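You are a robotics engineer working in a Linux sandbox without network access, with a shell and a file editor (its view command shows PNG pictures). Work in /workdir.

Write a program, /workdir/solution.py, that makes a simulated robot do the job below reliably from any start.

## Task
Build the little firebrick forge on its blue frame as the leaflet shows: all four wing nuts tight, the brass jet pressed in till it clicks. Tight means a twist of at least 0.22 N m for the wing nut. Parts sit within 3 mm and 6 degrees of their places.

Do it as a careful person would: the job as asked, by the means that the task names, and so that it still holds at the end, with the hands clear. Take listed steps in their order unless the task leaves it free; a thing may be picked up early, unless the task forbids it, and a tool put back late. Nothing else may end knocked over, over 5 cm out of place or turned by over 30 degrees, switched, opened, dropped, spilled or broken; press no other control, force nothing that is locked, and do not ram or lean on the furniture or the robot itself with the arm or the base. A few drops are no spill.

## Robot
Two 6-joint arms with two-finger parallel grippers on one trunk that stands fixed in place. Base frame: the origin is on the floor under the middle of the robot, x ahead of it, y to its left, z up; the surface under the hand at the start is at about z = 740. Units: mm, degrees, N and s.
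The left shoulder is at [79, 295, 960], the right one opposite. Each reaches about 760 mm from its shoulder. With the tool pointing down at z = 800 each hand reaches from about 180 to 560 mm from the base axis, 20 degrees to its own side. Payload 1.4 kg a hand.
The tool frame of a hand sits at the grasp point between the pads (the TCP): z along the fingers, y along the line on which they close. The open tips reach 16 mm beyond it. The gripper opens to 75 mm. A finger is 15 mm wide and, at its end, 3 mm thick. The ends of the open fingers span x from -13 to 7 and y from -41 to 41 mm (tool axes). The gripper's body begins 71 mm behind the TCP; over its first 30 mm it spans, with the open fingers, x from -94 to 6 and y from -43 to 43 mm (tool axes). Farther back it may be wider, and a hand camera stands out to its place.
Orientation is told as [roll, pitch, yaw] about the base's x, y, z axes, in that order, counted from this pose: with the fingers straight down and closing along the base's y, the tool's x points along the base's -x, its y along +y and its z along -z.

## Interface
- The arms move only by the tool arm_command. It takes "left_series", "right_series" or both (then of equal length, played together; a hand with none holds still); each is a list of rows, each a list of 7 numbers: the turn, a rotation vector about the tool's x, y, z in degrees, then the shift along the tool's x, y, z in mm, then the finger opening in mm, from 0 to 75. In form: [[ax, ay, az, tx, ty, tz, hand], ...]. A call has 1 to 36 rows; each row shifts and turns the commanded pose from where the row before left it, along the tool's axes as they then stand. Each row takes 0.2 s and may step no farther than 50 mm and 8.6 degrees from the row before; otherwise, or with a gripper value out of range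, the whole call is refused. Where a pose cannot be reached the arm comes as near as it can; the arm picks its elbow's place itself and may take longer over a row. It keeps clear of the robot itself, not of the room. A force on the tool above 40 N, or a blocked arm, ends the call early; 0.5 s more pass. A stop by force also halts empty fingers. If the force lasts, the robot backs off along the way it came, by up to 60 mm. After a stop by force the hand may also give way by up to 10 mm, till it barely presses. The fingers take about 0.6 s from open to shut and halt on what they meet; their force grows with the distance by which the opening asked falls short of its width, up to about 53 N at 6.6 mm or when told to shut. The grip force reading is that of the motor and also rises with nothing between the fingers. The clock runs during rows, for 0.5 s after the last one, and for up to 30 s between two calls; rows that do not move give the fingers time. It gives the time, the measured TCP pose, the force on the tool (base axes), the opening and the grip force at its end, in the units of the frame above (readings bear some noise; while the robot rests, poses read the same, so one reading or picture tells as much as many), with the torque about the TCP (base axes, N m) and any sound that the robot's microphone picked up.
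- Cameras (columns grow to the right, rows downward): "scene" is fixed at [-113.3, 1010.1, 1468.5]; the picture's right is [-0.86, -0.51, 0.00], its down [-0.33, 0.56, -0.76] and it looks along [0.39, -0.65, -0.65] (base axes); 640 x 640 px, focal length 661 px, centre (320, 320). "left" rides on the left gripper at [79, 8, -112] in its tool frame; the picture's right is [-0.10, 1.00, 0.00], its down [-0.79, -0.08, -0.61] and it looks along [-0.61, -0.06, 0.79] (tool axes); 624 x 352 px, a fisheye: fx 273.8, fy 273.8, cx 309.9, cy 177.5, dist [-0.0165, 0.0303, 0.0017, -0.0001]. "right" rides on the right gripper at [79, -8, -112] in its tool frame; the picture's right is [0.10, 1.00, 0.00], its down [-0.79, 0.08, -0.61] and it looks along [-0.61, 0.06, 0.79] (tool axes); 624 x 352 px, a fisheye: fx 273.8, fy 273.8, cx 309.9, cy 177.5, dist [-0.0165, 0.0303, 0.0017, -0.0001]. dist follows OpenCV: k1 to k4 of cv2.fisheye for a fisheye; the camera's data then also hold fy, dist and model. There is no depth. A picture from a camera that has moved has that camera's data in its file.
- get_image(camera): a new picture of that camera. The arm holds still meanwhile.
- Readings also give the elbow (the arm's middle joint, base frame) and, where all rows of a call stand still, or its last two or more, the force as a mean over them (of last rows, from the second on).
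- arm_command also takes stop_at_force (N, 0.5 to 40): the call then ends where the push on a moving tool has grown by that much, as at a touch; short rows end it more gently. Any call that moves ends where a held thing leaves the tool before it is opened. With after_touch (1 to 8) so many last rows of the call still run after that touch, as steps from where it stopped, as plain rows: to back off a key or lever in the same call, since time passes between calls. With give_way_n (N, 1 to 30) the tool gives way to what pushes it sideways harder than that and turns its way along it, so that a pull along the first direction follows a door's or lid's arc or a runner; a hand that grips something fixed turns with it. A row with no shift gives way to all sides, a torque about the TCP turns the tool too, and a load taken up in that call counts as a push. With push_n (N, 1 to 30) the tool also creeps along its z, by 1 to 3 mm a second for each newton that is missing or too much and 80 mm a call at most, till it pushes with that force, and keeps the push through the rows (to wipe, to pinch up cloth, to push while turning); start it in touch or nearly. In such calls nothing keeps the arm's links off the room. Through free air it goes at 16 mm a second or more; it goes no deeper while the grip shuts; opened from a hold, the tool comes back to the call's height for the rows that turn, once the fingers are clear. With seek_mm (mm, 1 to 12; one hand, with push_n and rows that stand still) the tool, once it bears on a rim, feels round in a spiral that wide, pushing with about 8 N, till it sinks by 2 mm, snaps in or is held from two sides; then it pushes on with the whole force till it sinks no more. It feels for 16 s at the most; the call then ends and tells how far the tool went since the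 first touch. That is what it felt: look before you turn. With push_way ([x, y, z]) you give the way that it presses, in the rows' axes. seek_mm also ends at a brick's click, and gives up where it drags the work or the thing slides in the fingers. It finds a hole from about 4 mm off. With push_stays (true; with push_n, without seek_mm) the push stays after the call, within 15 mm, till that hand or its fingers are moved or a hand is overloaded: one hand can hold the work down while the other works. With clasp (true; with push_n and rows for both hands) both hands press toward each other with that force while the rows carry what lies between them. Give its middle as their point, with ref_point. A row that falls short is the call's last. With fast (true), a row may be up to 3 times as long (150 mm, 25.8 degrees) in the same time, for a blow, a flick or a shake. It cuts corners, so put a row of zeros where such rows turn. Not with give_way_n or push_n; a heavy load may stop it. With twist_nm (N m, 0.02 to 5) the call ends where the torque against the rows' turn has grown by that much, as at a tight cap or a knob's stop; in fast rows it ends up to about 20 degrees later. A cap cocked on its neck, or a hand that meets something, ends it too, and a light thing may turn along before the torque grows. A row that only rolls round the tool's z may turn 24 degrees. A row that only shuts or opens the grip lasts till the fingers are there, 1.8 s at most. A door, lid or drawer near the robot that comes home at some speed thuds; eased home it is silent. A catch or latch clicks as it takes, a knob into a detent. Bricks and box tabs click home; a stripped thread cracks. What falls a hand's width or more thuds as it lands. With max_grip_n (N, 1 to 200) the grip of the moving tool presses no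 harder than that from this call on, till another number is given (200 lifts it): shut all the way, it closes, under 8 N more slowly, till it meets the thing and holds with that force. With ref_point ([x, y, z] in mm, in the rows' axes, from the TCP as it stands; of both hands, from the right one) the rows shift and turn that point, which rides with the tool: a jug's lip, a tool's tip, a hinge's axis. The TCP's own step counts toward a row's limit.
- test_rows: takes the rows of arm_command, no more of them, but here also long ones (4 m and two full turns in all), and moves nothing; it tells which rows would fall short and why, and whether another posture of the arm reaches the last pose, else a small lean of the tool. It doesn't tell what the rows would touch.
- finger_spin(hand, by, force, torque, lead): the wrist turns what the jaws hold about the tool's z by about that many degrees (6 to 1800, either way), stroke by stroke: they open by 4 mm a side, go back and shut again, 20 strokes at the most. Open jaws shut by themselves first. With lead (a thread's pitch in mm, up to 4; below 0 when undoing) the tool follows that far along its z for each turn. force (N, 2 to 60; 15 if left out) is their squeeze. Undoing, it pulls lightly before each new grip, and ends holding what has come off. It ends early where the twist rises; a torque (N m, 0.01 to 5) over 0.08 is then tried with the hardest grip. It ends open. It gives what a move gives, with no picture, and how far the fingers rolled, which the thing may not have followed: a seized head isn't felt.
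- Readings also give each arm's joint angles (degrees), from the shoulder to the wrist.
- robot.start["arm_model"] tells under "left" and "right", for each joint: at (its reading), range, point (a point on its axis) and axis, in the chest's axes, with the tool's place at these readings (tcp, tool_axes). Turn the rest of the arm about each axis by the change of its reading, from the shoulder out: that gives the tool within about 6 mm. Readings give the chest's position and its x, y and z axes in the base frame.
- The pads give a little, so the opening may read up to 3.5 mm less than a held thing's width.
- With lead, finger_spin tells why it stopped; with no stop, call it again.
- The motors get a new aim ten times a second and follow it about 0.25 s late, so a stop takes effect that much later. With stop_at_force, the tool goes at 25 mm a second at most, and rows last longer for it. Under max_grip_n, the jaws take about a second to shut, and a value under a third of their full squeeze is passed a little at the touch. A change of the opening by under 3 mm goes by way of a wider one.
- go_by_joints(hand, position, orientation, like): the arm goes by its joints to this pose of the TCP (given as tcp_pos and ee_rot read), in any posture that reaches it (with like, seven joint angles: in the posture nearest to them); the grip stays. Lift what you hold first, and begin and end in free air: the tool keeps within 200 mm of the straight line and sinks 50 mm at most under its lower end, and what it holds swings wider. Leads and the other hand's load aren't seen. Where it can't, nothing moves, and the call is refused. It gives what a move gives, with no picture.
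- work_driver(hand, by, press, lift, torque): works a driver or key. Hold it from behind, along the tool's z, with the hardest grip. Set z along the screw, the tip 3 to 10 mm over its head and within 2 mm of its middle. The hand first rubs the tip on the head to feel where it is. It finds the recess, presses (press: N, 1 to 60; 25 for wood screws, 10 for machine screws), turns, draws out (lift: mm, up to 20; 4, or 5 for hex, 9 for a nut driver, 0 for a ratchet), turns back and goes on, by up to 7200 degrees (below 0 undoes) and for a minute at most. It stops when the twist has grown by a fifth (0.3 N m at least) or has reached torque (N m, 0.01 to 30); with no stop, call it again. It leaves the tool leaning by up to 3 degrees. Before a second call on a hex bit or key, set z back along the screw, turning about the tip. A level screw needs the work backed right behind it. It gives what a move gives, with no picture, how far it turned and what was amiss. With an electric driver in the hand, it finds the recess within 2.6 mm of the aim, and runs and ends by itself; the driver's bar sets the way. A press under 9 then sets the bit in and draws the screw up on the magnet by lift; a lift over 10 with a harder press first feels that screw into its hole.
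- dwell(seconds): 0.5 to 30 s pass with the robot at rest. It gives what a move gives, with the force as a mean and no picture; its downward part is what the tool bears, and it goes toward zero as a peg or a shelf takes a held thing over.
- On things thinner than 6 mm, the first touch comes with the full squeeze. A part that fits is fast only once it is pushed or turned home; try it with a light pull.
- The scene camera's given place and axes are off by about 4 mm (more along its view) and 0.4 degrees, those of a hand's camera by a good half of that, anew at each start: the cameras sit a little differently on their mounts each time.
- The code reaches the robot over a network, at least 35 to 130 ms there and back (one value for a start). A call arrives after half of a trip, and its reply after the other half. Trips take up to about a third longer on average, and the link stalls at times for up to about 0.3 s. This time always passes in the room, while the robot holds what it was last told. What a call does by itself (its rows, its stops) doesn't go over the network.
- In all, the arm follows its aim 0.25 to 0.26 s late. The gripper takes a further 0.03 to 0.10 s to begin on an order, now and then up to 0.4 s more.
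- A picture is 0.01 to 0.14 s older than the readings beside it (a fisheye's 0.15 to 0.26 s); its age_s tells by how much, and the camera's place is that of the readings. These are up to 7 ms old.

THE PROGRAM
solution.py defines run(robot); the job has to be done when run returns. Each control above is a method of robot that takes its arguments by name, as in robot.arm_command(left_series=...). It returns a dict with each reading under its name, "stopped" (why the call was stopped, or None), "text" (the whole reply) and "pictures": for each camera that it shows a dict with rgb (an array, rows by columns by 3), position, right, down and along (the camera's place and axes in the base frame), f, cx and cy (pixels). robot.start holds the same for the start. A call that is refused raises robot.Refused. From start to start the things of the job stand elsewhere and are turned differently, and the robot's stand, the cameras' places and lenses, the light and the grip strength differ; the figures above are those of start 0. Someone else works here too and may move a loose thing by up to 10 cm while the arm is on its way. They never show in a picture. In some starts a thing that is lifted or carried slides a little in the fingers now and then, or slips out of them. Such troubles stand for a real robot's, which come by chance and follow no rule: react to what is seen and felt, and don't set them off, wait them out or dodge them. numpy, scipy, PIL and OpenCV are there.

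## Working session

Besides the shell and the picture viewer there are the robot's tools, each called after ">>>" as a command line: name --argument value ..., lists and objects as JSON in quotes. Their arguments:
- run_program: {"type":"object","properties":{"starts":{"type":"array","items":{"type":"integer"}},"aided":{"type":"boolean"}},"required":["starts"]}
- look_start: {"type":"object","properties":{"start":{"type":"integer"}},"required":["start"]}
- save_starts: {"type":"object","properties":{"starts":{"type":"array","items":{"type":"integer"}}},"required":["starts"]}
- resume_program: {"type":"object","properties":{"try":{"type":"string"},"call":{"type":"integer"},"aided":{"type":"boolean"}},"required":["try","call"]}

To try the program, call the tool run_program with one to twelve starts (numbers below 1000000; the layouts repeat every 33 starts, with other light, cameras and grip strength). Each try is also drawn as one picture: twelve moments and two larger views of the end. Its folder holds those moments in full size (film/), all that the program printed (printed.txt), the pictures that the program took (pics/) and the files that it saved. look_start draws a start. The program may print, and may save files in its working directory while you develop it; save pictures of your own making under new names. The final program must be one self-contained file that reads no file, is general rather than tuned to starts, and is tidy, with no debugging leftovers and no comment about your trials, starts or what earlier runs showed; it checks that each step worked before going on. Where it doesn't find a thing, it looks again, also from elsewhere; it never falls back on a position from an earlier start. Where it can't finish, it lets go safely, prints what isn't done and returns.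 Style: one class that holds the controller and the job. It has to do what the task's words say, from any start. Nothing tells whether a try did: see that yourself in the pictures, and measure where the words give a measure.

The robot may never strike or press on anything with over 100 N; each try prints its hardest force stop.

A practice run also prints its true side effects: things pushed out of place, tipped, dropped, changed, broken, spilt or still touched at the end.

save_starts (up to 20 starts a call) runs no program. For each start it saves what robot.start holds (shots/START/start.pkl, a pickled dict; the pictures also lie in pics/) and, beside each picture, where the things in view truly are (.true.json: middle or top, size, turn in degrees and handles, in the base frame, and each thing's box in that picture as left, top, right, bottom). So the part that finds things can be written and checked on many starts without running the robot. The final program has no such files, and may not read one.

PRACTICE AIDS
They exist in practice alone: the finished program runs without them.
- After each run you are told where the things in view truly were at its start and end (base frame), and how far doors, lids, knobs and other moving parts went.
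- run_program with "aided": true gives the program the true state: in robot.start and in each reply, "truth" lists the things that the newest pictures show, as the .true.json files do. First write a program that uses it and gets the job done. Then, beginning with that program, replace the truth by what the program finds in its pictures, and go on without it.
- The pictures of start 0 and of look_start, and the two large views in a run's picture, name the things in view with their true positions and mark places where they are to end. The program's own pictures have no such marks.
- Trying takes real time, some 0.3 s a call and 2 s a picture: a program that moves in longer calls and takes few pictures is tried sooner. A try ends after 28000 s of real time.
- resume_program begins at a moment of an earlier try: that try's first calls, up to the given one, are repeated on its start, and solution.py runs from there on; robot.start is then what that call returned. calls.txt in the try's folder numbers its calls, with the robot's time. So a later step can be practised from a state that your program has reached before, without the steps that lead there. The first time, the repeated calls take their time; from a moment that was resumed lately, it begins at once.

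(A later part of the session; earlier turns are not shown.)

```bash
cd /workdir; ls; wc -l src/*
```

```text
dev
pics
runs
shots
solution.py
src
src_bak_038
src_bak_039
src_bak_047
src_bak_048
src_bak_049
start0
tmp
   219 src/a_geom.py
   166 src/b_shapes.py
   220 src/c_parts.py
   205 src/d_pictures.py
   276 src/e_filter.py
   312 src/f_find.py
   313 src/g_move.py
   148 src/h_plan.py
   358 src/i_handle.py
   474 src/j_job.py
  2691 total
```

```bash
cd /workdir; cat src/g_move.py src/h_plan.py
```

```text
    # ------------------------------------------------------------ planning ways

    def posture(self, arm, tools):
        """The joint readings at which the tool truly has these poses, and their spare range."""
        q, spare = backward(arm.base, inverse(self.foot(arm)) @ tools)
        q = q - arm.errors[OFFSET]
        return q, np.minimum(spare, np.minimum(q - JOINT_LOW, JOINT_HIGH - q).min(-1) + 2)

    def tool_at(self, arm, q):
        return self.foot(arm) @ forward(arm.base, q + arm.errors[OFFSET])

    def obstacles(self, arm, but=(), partner=True):
        table = self.table
        room = [(TRUNK, np.eye(4)), (SLAB, shift(z=TABLE_Z)),
                (SLAB, shift(y=table.right + 8) @ turn('x', -90)),
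                (SLAB, shift(table.back) @ turn('y', -90))]
        return (room + partner * self.arm_bodies(self.other(arm))
                + [(SHAPES[t.kind], self.where(t)) for t in self.things
                   if t is not arm.held and t not in but])

    def clearance(self, arm, tools, opening, obstacles, load=None, far=15.):
        """For each tool pose, how far the arm and its load (shape, pose in hand) keep off."""
        links = link_poses(arm.base, backward(arm.base, tools)[0])[1:4]
        palm, *fingers = self.hand_bodies(tools, opening)
        bodies = ([(*finger, 0) for finger in fingers] + [(*palm, 3), (CAMERA_ARM, tools, 2)]
                  + [(*link, 5) for link in zip(ARM_LINKS[1:], links[1:])])
        if load:
            bodies.append((load[0], tools @ load[1], 0))
        least = np.full(len(tools), far)
        for form, poses, extra in bodies:
            middles = apply(poses, form.centre[None])[:, 0]
            for other, pose in obstacles:
                near = (least > -8) & (norm(middles - apply(pose, other.centre))
                                       < form.radius + other.radius + far)
                if near.any():
                    least[near] = np.minimum(
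                        least[near], gaps(form, poses[near], other, pose, far + extra) - extra)
        return least

    def route(self, arm, goal, partner=True):
        """Postures that lead to the goal pose with nothing in the way, or None."""
        obstacles = self.obstacles(arm, partner=partner)
        load = arm.held and (SHAPES[arm.held.kind], arm.held.pose)

        def room(q):
            return self.clearance(arm, self.tool_at(arm, q), arm.opening, obstacles, load, 20.)

        ends = np.array([arm.tool, goal])
        nodes = self.posture(arm, ends)[0]
        tight = room(nodes)
        stops = [tool_pose(arm.base, q[0], reach, z, tilt, q[5]) for q in nodes for reach, z, tilt
                 in ((420, 930, 10), (270, 990, 0), (430, 1040, 25), (330, 1110, 30))]
        for (end, q), up in itertools.product(zip(ends, nodes), (30, 65, 105, 145, 190)):
            pivot = shift(*end[:3, 3]) @ turn('z', q[0])
            raised = shift(z=up) @ pivot @ turn('y', np.arange(0, -50, -7)) @ inverse(pivot) @ end
            stops.append(raised[(self.posture(arm, raised)[1] > 1).argmax()])
        q, spare = self.posture(arm, np.array(stops))
        nodes = np.vstack([nodes, q[(spare > 0) & (room(q) > min(tight.min() - 2, 4))]])
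        lengths = np.abs((nodes[:, None] - nodes) * (1.3, 1.5, 1.2, .5, 1, 1)).max(2) + 12
        costs, checked = lengths.copy(), set()
        while True:
            way = cheapest_way(costs)
            if way is None:
                return None
            legs = set(zip(way, way[1:])) - checked
            if not legs:
                return nodes[way]
            i, j = max(legs, key=lambda leg: (leg[1] == 1, leg[0] == 0))
            q = np.linspace(nodes[i], nodes[j], int(lengths[i, j] / 3))
            free, off = room(q), np.abs(q[:, None] - nodes[:2]).max(2)
            liked, needed = (np.minimum((tight - 2 + off * slope).min(1), most)
                             for slope, most in ((.5, 16), (.05, 4)))
            costs[i, j] += np.inf if any(free < needed) else max(0, *(liked - free)) ** 2
            checked.add((i, j))

    # ------------------------------------------------------------ moving

    def order(self, arm, q):
        """The joint angles to command for a posture, allowing for the weight that bends the arm."""
        load = self.load_torques(arm, q)
        return (q - load / STIFFNESS
                - arm.errors[GIVE] * (own_weight_torques(arm.base, q) + load))

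    def play(self, orders, **options):
        """Sends rows of joint angles for one arm or both. Tells whether they ran to their end."""
        present = {arm: backward(arm.base, arm.aim)[0] for arm in orders}
        lead = max(len(line(arm.aim, forward(arm.base, orders[arm][0]), 25.)) for arm in orders)
        orders = {arm: [*np.linspace(present[arm], rows[0], lead + 1)[1:-1], *rows]
                  for arm, rows in orders.items()}
        count = max(len(rows) for rows in orders.values())
        for part in np.array_split(np.arange(count), -(-count // 36)):
            series = {}
            for arm, rows in orders.items():
                poses = [arm.aim, *forward(arm.base, np.take(rows, part, 0, mode='clip'))]
                steps = [step_between(A, B) for A, B in zip(poses, poses[1:])]
                series[arm.hand + '_series'] = [
                    np.r_[step[3:] / DEG, step[:3], arm.grip].round(5).tolist() for step in steps]
                arm.aim = poses[-1]
            reply = self.robot.arm_command(**series, **options)
            self.take_readings(reply)
            self.listen(reply)
            if reply['stopped']:
                self.trace('stop', reply['stopped'])
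                for arm in orders:
                    arm.aim = forward(arm.base, arm.q)
                    self.anchor(arm)
                    self.check_grip(arm)
                return False
        return True

    def listen(self, reply):
        """Notes the snap of the jet going home, and the pop of its coming out again."""
        sound = str(reply.get('heard'))
        if sound.rfind('snap') != sound.rfind('pop'):
            self.clicked = sound.rfind('snap') > sound.rfind('pop')

    def rows(self, arm, path, pace, least=2, start=None):
        """Rows that lead from the present command, or from start, through these postures."""
        orders = np.array([self.order(arm, q) for q in path])
        if start is None:
            start = backward(arm.base, arm.aim)[0]
        return eased(orders + np.linspace(start - orders[0], 0, len(path)), pace, least)

    def rows_along(self, arm, way, pace):
        rows = [None]
        for a, b in zip(way, way[1:]):
            rows += list(self.rows(arm, np.linspace(a, b, 16), pace, start=rows[-1]))
        return rows[1:]

    def travel(self, goals):
        """Takes one arm or both through free air to their goal poses."""
        ways = {arm: self.route(arm, goal, len(goals) == 1) for arm, goal in goals.items()}
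        if any(way is None for way in ways.values()):
            raise Setback('no free way')
        if not self.play({arm: self.rows_along(arm, way, 45) for arm, way in ways.items()}):
            raise Setback(self.reply['stopped'])
        for arm in goals:
            self.check_command(arm)

    def check_command(self, arm):
        """In free air, more strain than friction explains means that a row has fallen short."""
        if (np.abs(self.strain(arm)) > FRICTION + .8).any():
            self.trace('  excess', self.strain(arm))
            self.anchor(arm)
            self.trace('  then', self.strain(arm))

    def anchor(self, arm):
        """Makes sure that the robot's commanded pose is the one that is kept here."""
        R = arm.aim @ DOWN
        angles = np.arctan2(R[2, 1], R[2, 2]), -np.arcsin(R[2, 0]), np.arctan2(R[1, 0], R[0, 0])
        try:
            reply = self.robot.go_by_joints(
                hand=arm.hand, position=R[:3, 3].tolist(), orientation=np.degrees(angles).tolist(),
                like=self.reply[arm.hand + '_joint angles'])
        except self.robot.Refused as refusal:
            self.trace('  anchor refused', refusal)
            reply = self.robot.dwell(seconds=.5)
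        self.take_readings(reply)

    def go_home(self, arm):
        home = tool_pose(arm.base, 12 + 24 * arm.side, 225, 990)
        if norm((arm.tool - home)[:3, 3]) > 30:
            self.travel({arm: home})

    def reach(self, arm, goal):
        """Takes a hand to the goal, with the other one out of the way."""
        self.go_home(self.other(arm))
        self.travel({arm: goal})

    def straight_rows(self, arm, goal, pace=14., least=2, start=None):
        """Rows for a straight move, each joint led by as much as its friction holds it back."""
        start = arm.tool if start is None else start
        path, spare = self.posture(arm, np.array([start, *line(start, goal)]))
        if spare[-1] < min(spare[0] - .5, -2):
            raise Setback('the place is out of reach')
        orders = np.array([self.order(arm, q) for q in path])
        return eased(orders, pace, least) + .9 * np.clip(path[-1] - path[0], -FRICTION, FRICTION)

    def glide(self, arm, goal, pace=14.):
        return self.play({arm: self.straight_rows(arm, goal, pace)})

    def lift(self, arm, height, pace=14., way=EZ):
        """Raises a hand by that much, or as far as it can."""
        poses = shift(*np.outer(way, np.linspace(height, 0, 12))) @ arm.tool
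        spare = self.posture(arm, poses)[1]
        self.glide(arm, poses[(spare >= min(spare[-1], -1)).argmax()], pace)

    @staticmethod
    def thrust(arm, point, force):
        """What has to be added to the joints' command for a force at a point."""
        return joint_torques(arm.base, arm.q, point, force) / STIFFNESS

    def relax(self, arm):
        self.play({arm: [arm.q + arm.lag / 2, arm.q]})

    def settle(self, arm, goal, within, point=FINGERTIP, height=1.3, twist=1.5):
        """Corrects the command till a point of the tool is where it is at the goal pose.

        The last bit is left to the wrist, whose joints move in the smallest jerks.
        """
        for count in range(7):
            miss = apply(goal, point) - apply(arm.tool, point)
            spin = (arm.tool[:3, :3] @ step_between(arm.tool, goal)[3:])[2] / DEG
            loose = 1 + count / 6
            if max(norm(miss[:2]) / within, abs(miss[2]) / height, abs(spin) / twist) < loose:
                break
            if abs(miss[2]) > height * loose or norm(miss[:2]) > 3:
                change = .8 * np.diff(self.posture(arm, np.array([arm.tool, goal]))[0], axis=0)[0]
            else:
                level = shift(*apply(arm.tool, point))
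                J = adjoint(inverse(level) @ arm.tool) @ jacobian(arm.base, arm.q)
                J = J[[0, 1, 5], 3:] * [[1 / within], [1 / within], [1 / DEG / twist]]
                change = np.r_[0, 0, 0, 1.1 * np.linalg.solve(
                    J.T @ J + .2 * np.eye(3), J.T @ np.r_[miss[:2] / within, spin / twist])]
            strain = self.strain(arm)
            lead = .7 * np.clip(2 * change, -FRICTION, FRICTION)
            wanted = change + np.where((lead - strain) * change > .05, lead, strain)
            change = np.clip(wanted, -.6 - 1.5 * FRICTION, .6 + 1.5 * FRICTION) - strain
            if np.abs(change).max() < .02:
                break
            self.play({arm: [arm.q + arm.lag + change]})
        self.trace('  settle', count, miss, spin)
        return norm(apply(goal, point) - apply(arm.tool, point))

    def grip(self, arm, opening, **options):
        arm.grip = float(np.clip(opening, 0, 75))
        self.play({arm: [arm.q + arm.lag]}, **options)

    def look(self, arm):
        """Takes a picture with a hand's camera."""
        picture = self.robot.get_image(camera=arm.hand)['pictures'][arm.hand]
        self.views = self.views[-23:] + [self.make_view(arm, picture)]
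        return self.views[-1]

    def observe(self, arm, moved=None, doubt=SHOVE):
        """Looks, and tells whether a thing that may have moved by about the doubt was seen."""
        if moved:
            moved.doubt += doubt
        self.sight_all(self.look(arm))
        return bool(moved and moved.fit and moved.fit.good)

    def survey(self):
        """Looks over the table with both hands and finds everything on it."""
        self.things, self.views = [], []
        for pair in SURVEY:
            self.travel({arm: tool_pose(arm.base, bearing, reach, 990, tilt,
                                        roll + self.dice.uniform(-20, 20) * min(self.whim, 1))
                         for arm, (bearing, reach, tilt, roll) in zip(self.arms, pair)})
            for arm in self.arms:
                self.sight_fingers(self.look(arm))
        if not self.find_frame():
            raise Setback('the frame is not to be seen')
        self.find_table()
        self.find_leaflet()
        for kind in SHAPES:
            self.find(kind, self.views, self.whole_table())
            if kind == 'bar':
                for view in self.revisit(self.views):
                    self.sight_all(view)
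        self.surveyed = True

    def look_at(self, spot, size, but=None):
        """Looks with a free hand, from somewhere near, at an area of that size around a spot."""
        points, plans = spot + circle(size, 0)[:-1:8], []
        bodies = [(TRUNK, np.eye(4), 0.),
                  *((SHAPES[t.kind], self.where(t), -1.) for t in self.things if t is not but)]
        for arm in self.arms:
            bearing = np.degrees(np.arctan2(*(spot - arm.base)[1::-1]))
            choices = self.dice.uniform((bearing - 25, 220, spot[2] + 35, 0, -70),
                                        (bearing + 25, 620, 1020, 45, 70), (400, 5))
            tools = np.array([tool_pose(arm.base, *choice) for choice in choices])
            tools = tools[(self.posture(arm, tools)[1] > 4) & (arm.held is None)]
            tools = tools[self.clearance(arm, tools, 75, self.obstacles(arm, partner=False),
                                         far=30.) > 29]
            for tool in tools:
                back = inverse(tool @ CAMERA[arm.hand])
                local = apply(back, points)
                hand = [(*body, 2.) for body in self.hand_bodies(tool, 75)]
                shown = (in_picture(self.views[0].lens, project(self.views[0].lens, local))
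                         & ~hidden(local, [(form, back @ T, grow) for form, T, grow in bodies + hand]))
                plans.append((shown.mean() / max(norm(local).mean(), 150 + 1.3 * size), arm, tool))
        for _, arm, tool in sorted(plans, key=lambda plan: -plan[0])[:1]:
            arm.grip = arm.opening = 75
            self.reach(arm, tool)
            self.observe(arm)

    def look_over(self, thing, enough=.58):
        """Takes a close look at a thing, and tells whether it is there."""
        form = SHAPES[thing.kind]
        thing.doubt, thing.fit = thing.doubt + SHOVE, None
        self.look_at(apply(self.where(thing), form.centre), form.radius / 2, thing)
        return bool(thing.fit and thing.fit.good and thing.fit.met > enough)

    def search(self, kind):
        """Looks for a missing thing around where it was last, and then all over the table."""
        hints = np.array(self.hints.pop(kind, [(400, -200, 0)])[:3]) * (1, 1, 0) + TABLE_Z * EZ
        spots = self.whole_table()[30:-50:55, 45:-20:55].reshape(-1, 3)
        spots = [*np.repeat(hints, 2, 0), *hints[0] + circle(90, 0)[:-1:14],
                 *spots[np.argsort(norm(spots - hints[0]))]]
        for count, spot in enumerate(spots):
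            if not self.missing(kind):
                return
            self.trace('SEARCH', kind, spot)
            self.look_at(spot + 10 * EZ, 60)
            if count:
                enough = max(.68 + .1 * (kind in BRICKS) - count / 30, .54)
                thing = self.find_fallen(kind, self.views[-min(count + 1, 4):], spot, enough)
                if thing and not self.look_over(thing, max(enough - .03, .58)):
                    self.things.remove(thing)
        if self.missing(kind):
            self.hints[kind] = list(hints)
            raise Setback(f'a {kind} is not to be found')

    # ------------------------------------------------------------ choosing holds

    def merits(self, arm, tools, way, opening, obstacles, least=1.5, leeway=1.):
        """How good each tool pose is to come down to by this way; -inf if it won't do."""
        stack = way[:, None] @ tools
        q, spare = self.posture(arm, stack)
        spare, room = spare.min(0), np.full(len(tools), 9.)
        for poses in [*stack, shift(z=30) @ stack[-1], shift(z=60) @ stack[-1]]:
            live = (spare > leeway) & (room > least)
            if live.any():
                room[live] = np.minimum(room[live], self.clearance(arm, poses[live], opening,
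                                                                   obstacles, far=9.))
        merit = (room + .3 * np.minimum(spare, 12)
                 - (q[0, :, 4] / 35) ** 2 - (q[0, :, 5] / 110) ** 2)
        return np.where((spare > leeway) & (room > least), merit, -np.inf)

    def options(self, arm, hold, poses, way, slack, but=(), wanted=True, more=()):
        """For each way to hold a part, the merit and the tool pose at the best of these poses."""
        tools = poses[:, None] @ hold.poses
        wanted = np.broadcast_to(wanted, tools.shape[:2])
        merit = np.full(tools.shape[:2], -np.inf)
        merit[wanted] = self.merits(arm, tools[wanted], way, hold.width + slack,
                                    [*self.obstacles(arm, but, partner=False), *more])
        return merit.max(0), tools[merit.argmax(0), np.arange(len(hold.poses))]

    def hold_for(self, thing):
        """The ways to hold a part as it lies."""
        return max(all_holds(thing.kind),
                   key=lambda hold: hold.stance[2, :3] @ self.where(thing)[2, :3])

    def upward(self, thing):
        """The way up from a part's underside, which is aslant if the part leans on something."""
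        return self.where(thing)[:3, :3] @ self.hold_for(thing).stance[2, :3]

    def pickups(self, arm, thing, wanted=True, but=(), more=(), hold=None):
        hold, pose = hold or self.hold_for(thing), self.where(thing)
        return self.options(arm, hold, pose @ hold.headings, course(hold.rise * self.upward(thing)),
                            14, [thing, *but], wanted,
                            [*more, *[(SHAPES[thing.kind], pose)] * int(lean(pose) > 15)])

    def graspable(self, thing, **surroundings):
        return any(self.pickups(arm, thing, **surroundings)[0].max() > -np.inf for arm in self.arms)

    def touching(self, bodies, but=None, margin=5.):
        """The loose parts that come near any of these shapes at their poses."""
        return [thing for thing in self.loose() if thing is not but and any(
            gaps(form, pose[None], SHAPES[thing.kind], self.where(thing), margin + 1.)[0] < margin
            for form, pose in bodies)]

    def askew(self, arm, thing, but=()):
        """Like pickups, for a thing that the closing fingers have to turn their way."""
        hold, form, pose = self.hold_for(thing), SHAPES[thing.kind], self.where(thing)
        square = pose @ hold.headings[:2, None, None] @ hold.poses
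        tips = apply(square, FINGERTIP[None]) if form.radius > 45 else apply(pose, form.centre[None])
        pivots = shift(*np.moveaxis(tips[..., 0, :], -1, 0))
        angles = np.array([10, 20, 28, 35, 42]) if form.radius > 45 else np.arange(10, 91, 10)
        angles = np.r_[angles, -angles][:, None]
        turns = pivots @ turn('z', angles + np.zeros(square.shape[:3])) @ inverse(pivots)
        tools = (turns @ square).reshape(-1, len(hold.poses), 4, 4)
        obstacles = self.obstacles(arm, [thing, *but], partner=False)
        merit = self.merits(arm, tools.reshape(-1, 4, 4), hold.way, hold.wide,
                            obstacles + [(form, pose)])
        live = np.flatnonzero(merit > -np.inf)
        for other in obstacles[2:]:
            merit[live[gaps(form, turns.reshape(-1, 4, 4)[live] @ pose, *other, 3.) < 2]] -= 50
        inset = (form.high[0] - np.abs(apply(inverse(pose), tips[..., 0, :])[..., 0])
                 - form.high[1] * np.tan(np.abs(angles) * DEG))
        squirt = np.maximum(12 - inset, 0) * (form.radius > 45)
        merit = (merit.reshape(turns.shape[:3]) - np.abs(angles) / 5 - squirt).reshape(tools.shape[:2])
        return merit.max(0), tools[merit.argmax(0), np.arange(len(hold.poses))]

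    def free_spots(self, thing, stance, arms, reserved):
        """Free poses on the table for a thing in a stance, those that suit these arms best first."""
        form = SHAPES[thing.kind]
        x, y, yaw = np.mgrid[self.table.front + 30:640:25, -520:600:25,
                             0:360 if lean(stance) else form.period or 1:30].reshape(3, -1)
        poses = shift(x, y, TABLE_Z) @ turn('z', yaw) @ stance
        cost = (norm(poses[:, :2, 3] - self.where(thing)[:2, 3]) / 250
                + self.dice.uniform(0, 60, len(poses)) * bool(lean(stance)))
        for arm in arms:
            out = poses[:, :2, 3] - arm.base[:2]
            radial = np.abs((unit(out) * poses[:, :2, 0]).sum(1))
            cost += ((norm(out) - 350) / 90) ** 2 - radial * bool(form.period)
        corners = apply(poses, form.hull[:8])
        cost[(self.table_margin(corners).min(1) < 15) | (corners[..., 0].min(1) < 195)] = np.inf
        cost[y < self.table.right + 100] = np.inf
        others = [(SHAPES[t.kind], self.where(t)) for t in self.things if t is not thing]
        for other, pose in [*others, *reserved, (SITE, self.where(self.frame))]:
            live = np.flatnonzero(cost < 12)
            room = gaps(form, poses[live], other, pose, 70.)
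            cost[live] += np.where(room < 20, np.inf, (70 - room) / 70 * other.high[2] / 80)
        while cost.min() < 12:
            best = cost.argmin()
            yield poses[best]
            cost[np.hypot(x - x[best], y - y[best]) + np.abs(yaw - yaw[best]) < 45] = np.inf

    def rightable(self, arm, thing, spot):
        """Whether an arm could turn a fallen part toward upright if it lay at this spot."""
        hold = self.hold_for(thing)
        here = self.options(arm, hold, spot @ hold.headings, hold.way, 20, [thing])[0]
        ends = shift(*spot[:2, 3], TABLE_Z) @ turn('z', np.arange(0, 360, 30)) @ hold.goals[-2]
        return self.options(arm, hold, ends, hold.way, 6, [thing], here > 3)[0].max() > 3

    def by_the_trunk(self, thing):
        """Whether the thing is a bar that lies so close along the trunk that it must be raked."""
        pose = self.where(thing)
        return (thing.kind == 'bar' and pose[0, 3] < 240 and abs(pose[0, 0]) < .7
                and not self.graspable(thing, but=self.things))

    def choose_site(self):
        """The frame's poses on its way to a site that both hands reach."""
        start = self.where(self.frame)
        yaw = heading(start) - np.clip(wrap(heading(start), 90), -26, 26)
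        farthest = 395 + 25 * np.sin(yaw * DEG) ** 2
        nearest = max(self.table.front + 100, farthest - 42,
                      395 * any(map(self.by_the_trunk, self.things)))
        x, y = np.mgrid[nearest:farthest + 21:10, -40:81:10].reshape(2, -1)
        sites = shift(x, y, TABLE_Z) @ turn('z', yaw)
        cost = (norm(sites[:, :2, 3] - start[:2, 3]) / 300 + (y / 60) ** 4
                + (np.maximum(x - farthest + 20, 0) / 35) ** 2)
        sweeps = np.array([[start @ motion(step_between(start, site) * part)
                            for part in np.linspace(.15, 1, 7)] for site in sites])
        cost += self.whim * self.dice.uniform(0, .3, len(cost))
        for thing in self.things:
            if thing is not self.frame:
                room = gaps(SITE, sweeps.reshape(-1, 4, 4), SHAPES[thing.kind],
                            self.where(thing), 40.).reshape(len(sites), -1)
                fixed = thing.kind in ('rest', 'pipe', 'leaflet')
                cost += (room.min(1) < 9) * (100 if fixed else 1) + fixed * (40 - room[:, -1]) / 20
        return sweeps[cost.argmin()]

    def stud_holds(self, site):
        """For each hand a tool pose, in the frame's axes, on one of two opposite studs."""
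        hold, start, found = HOLDS['stud'], self.where(self.frame), {}
        for arm, stud in itertools.product(self.arms, STUDS):
            tools = ((shift(*stud) @ hold.headings)[:, None] @ hold.poses).reshape(-1, 4, 4)
            merit = np.tile(hold.merits, len(hold.headings))
            for pose in (start, site):
                obstacles = self.obstacles(arm, [self.frame], False) + [(SHAPES['frame'], pose)]
                merit = merit + self.merits(arm, pose @ tools, hold.way, 36, obstacles)
            found[arm, stud] = merit.max(), tools[merit.argmax()]
        pairs = [{arm: found[arm, (arm.side * x, arm.side * y)] for arm in self.arms}
                 for x, y in STUDS if apply(site, np.array([x, y, 0]))[1] > site[1, 3]]
        best = max(pairs, key=lambda pair: sum(merit for merit, _ in pair.values()))
        if min(merit for merit, _ in best.values()) == -np.inf:
            raise Setback('the frame is out of reach')
        return {arm: tool for arm, (_, tool) in best.items()}
```

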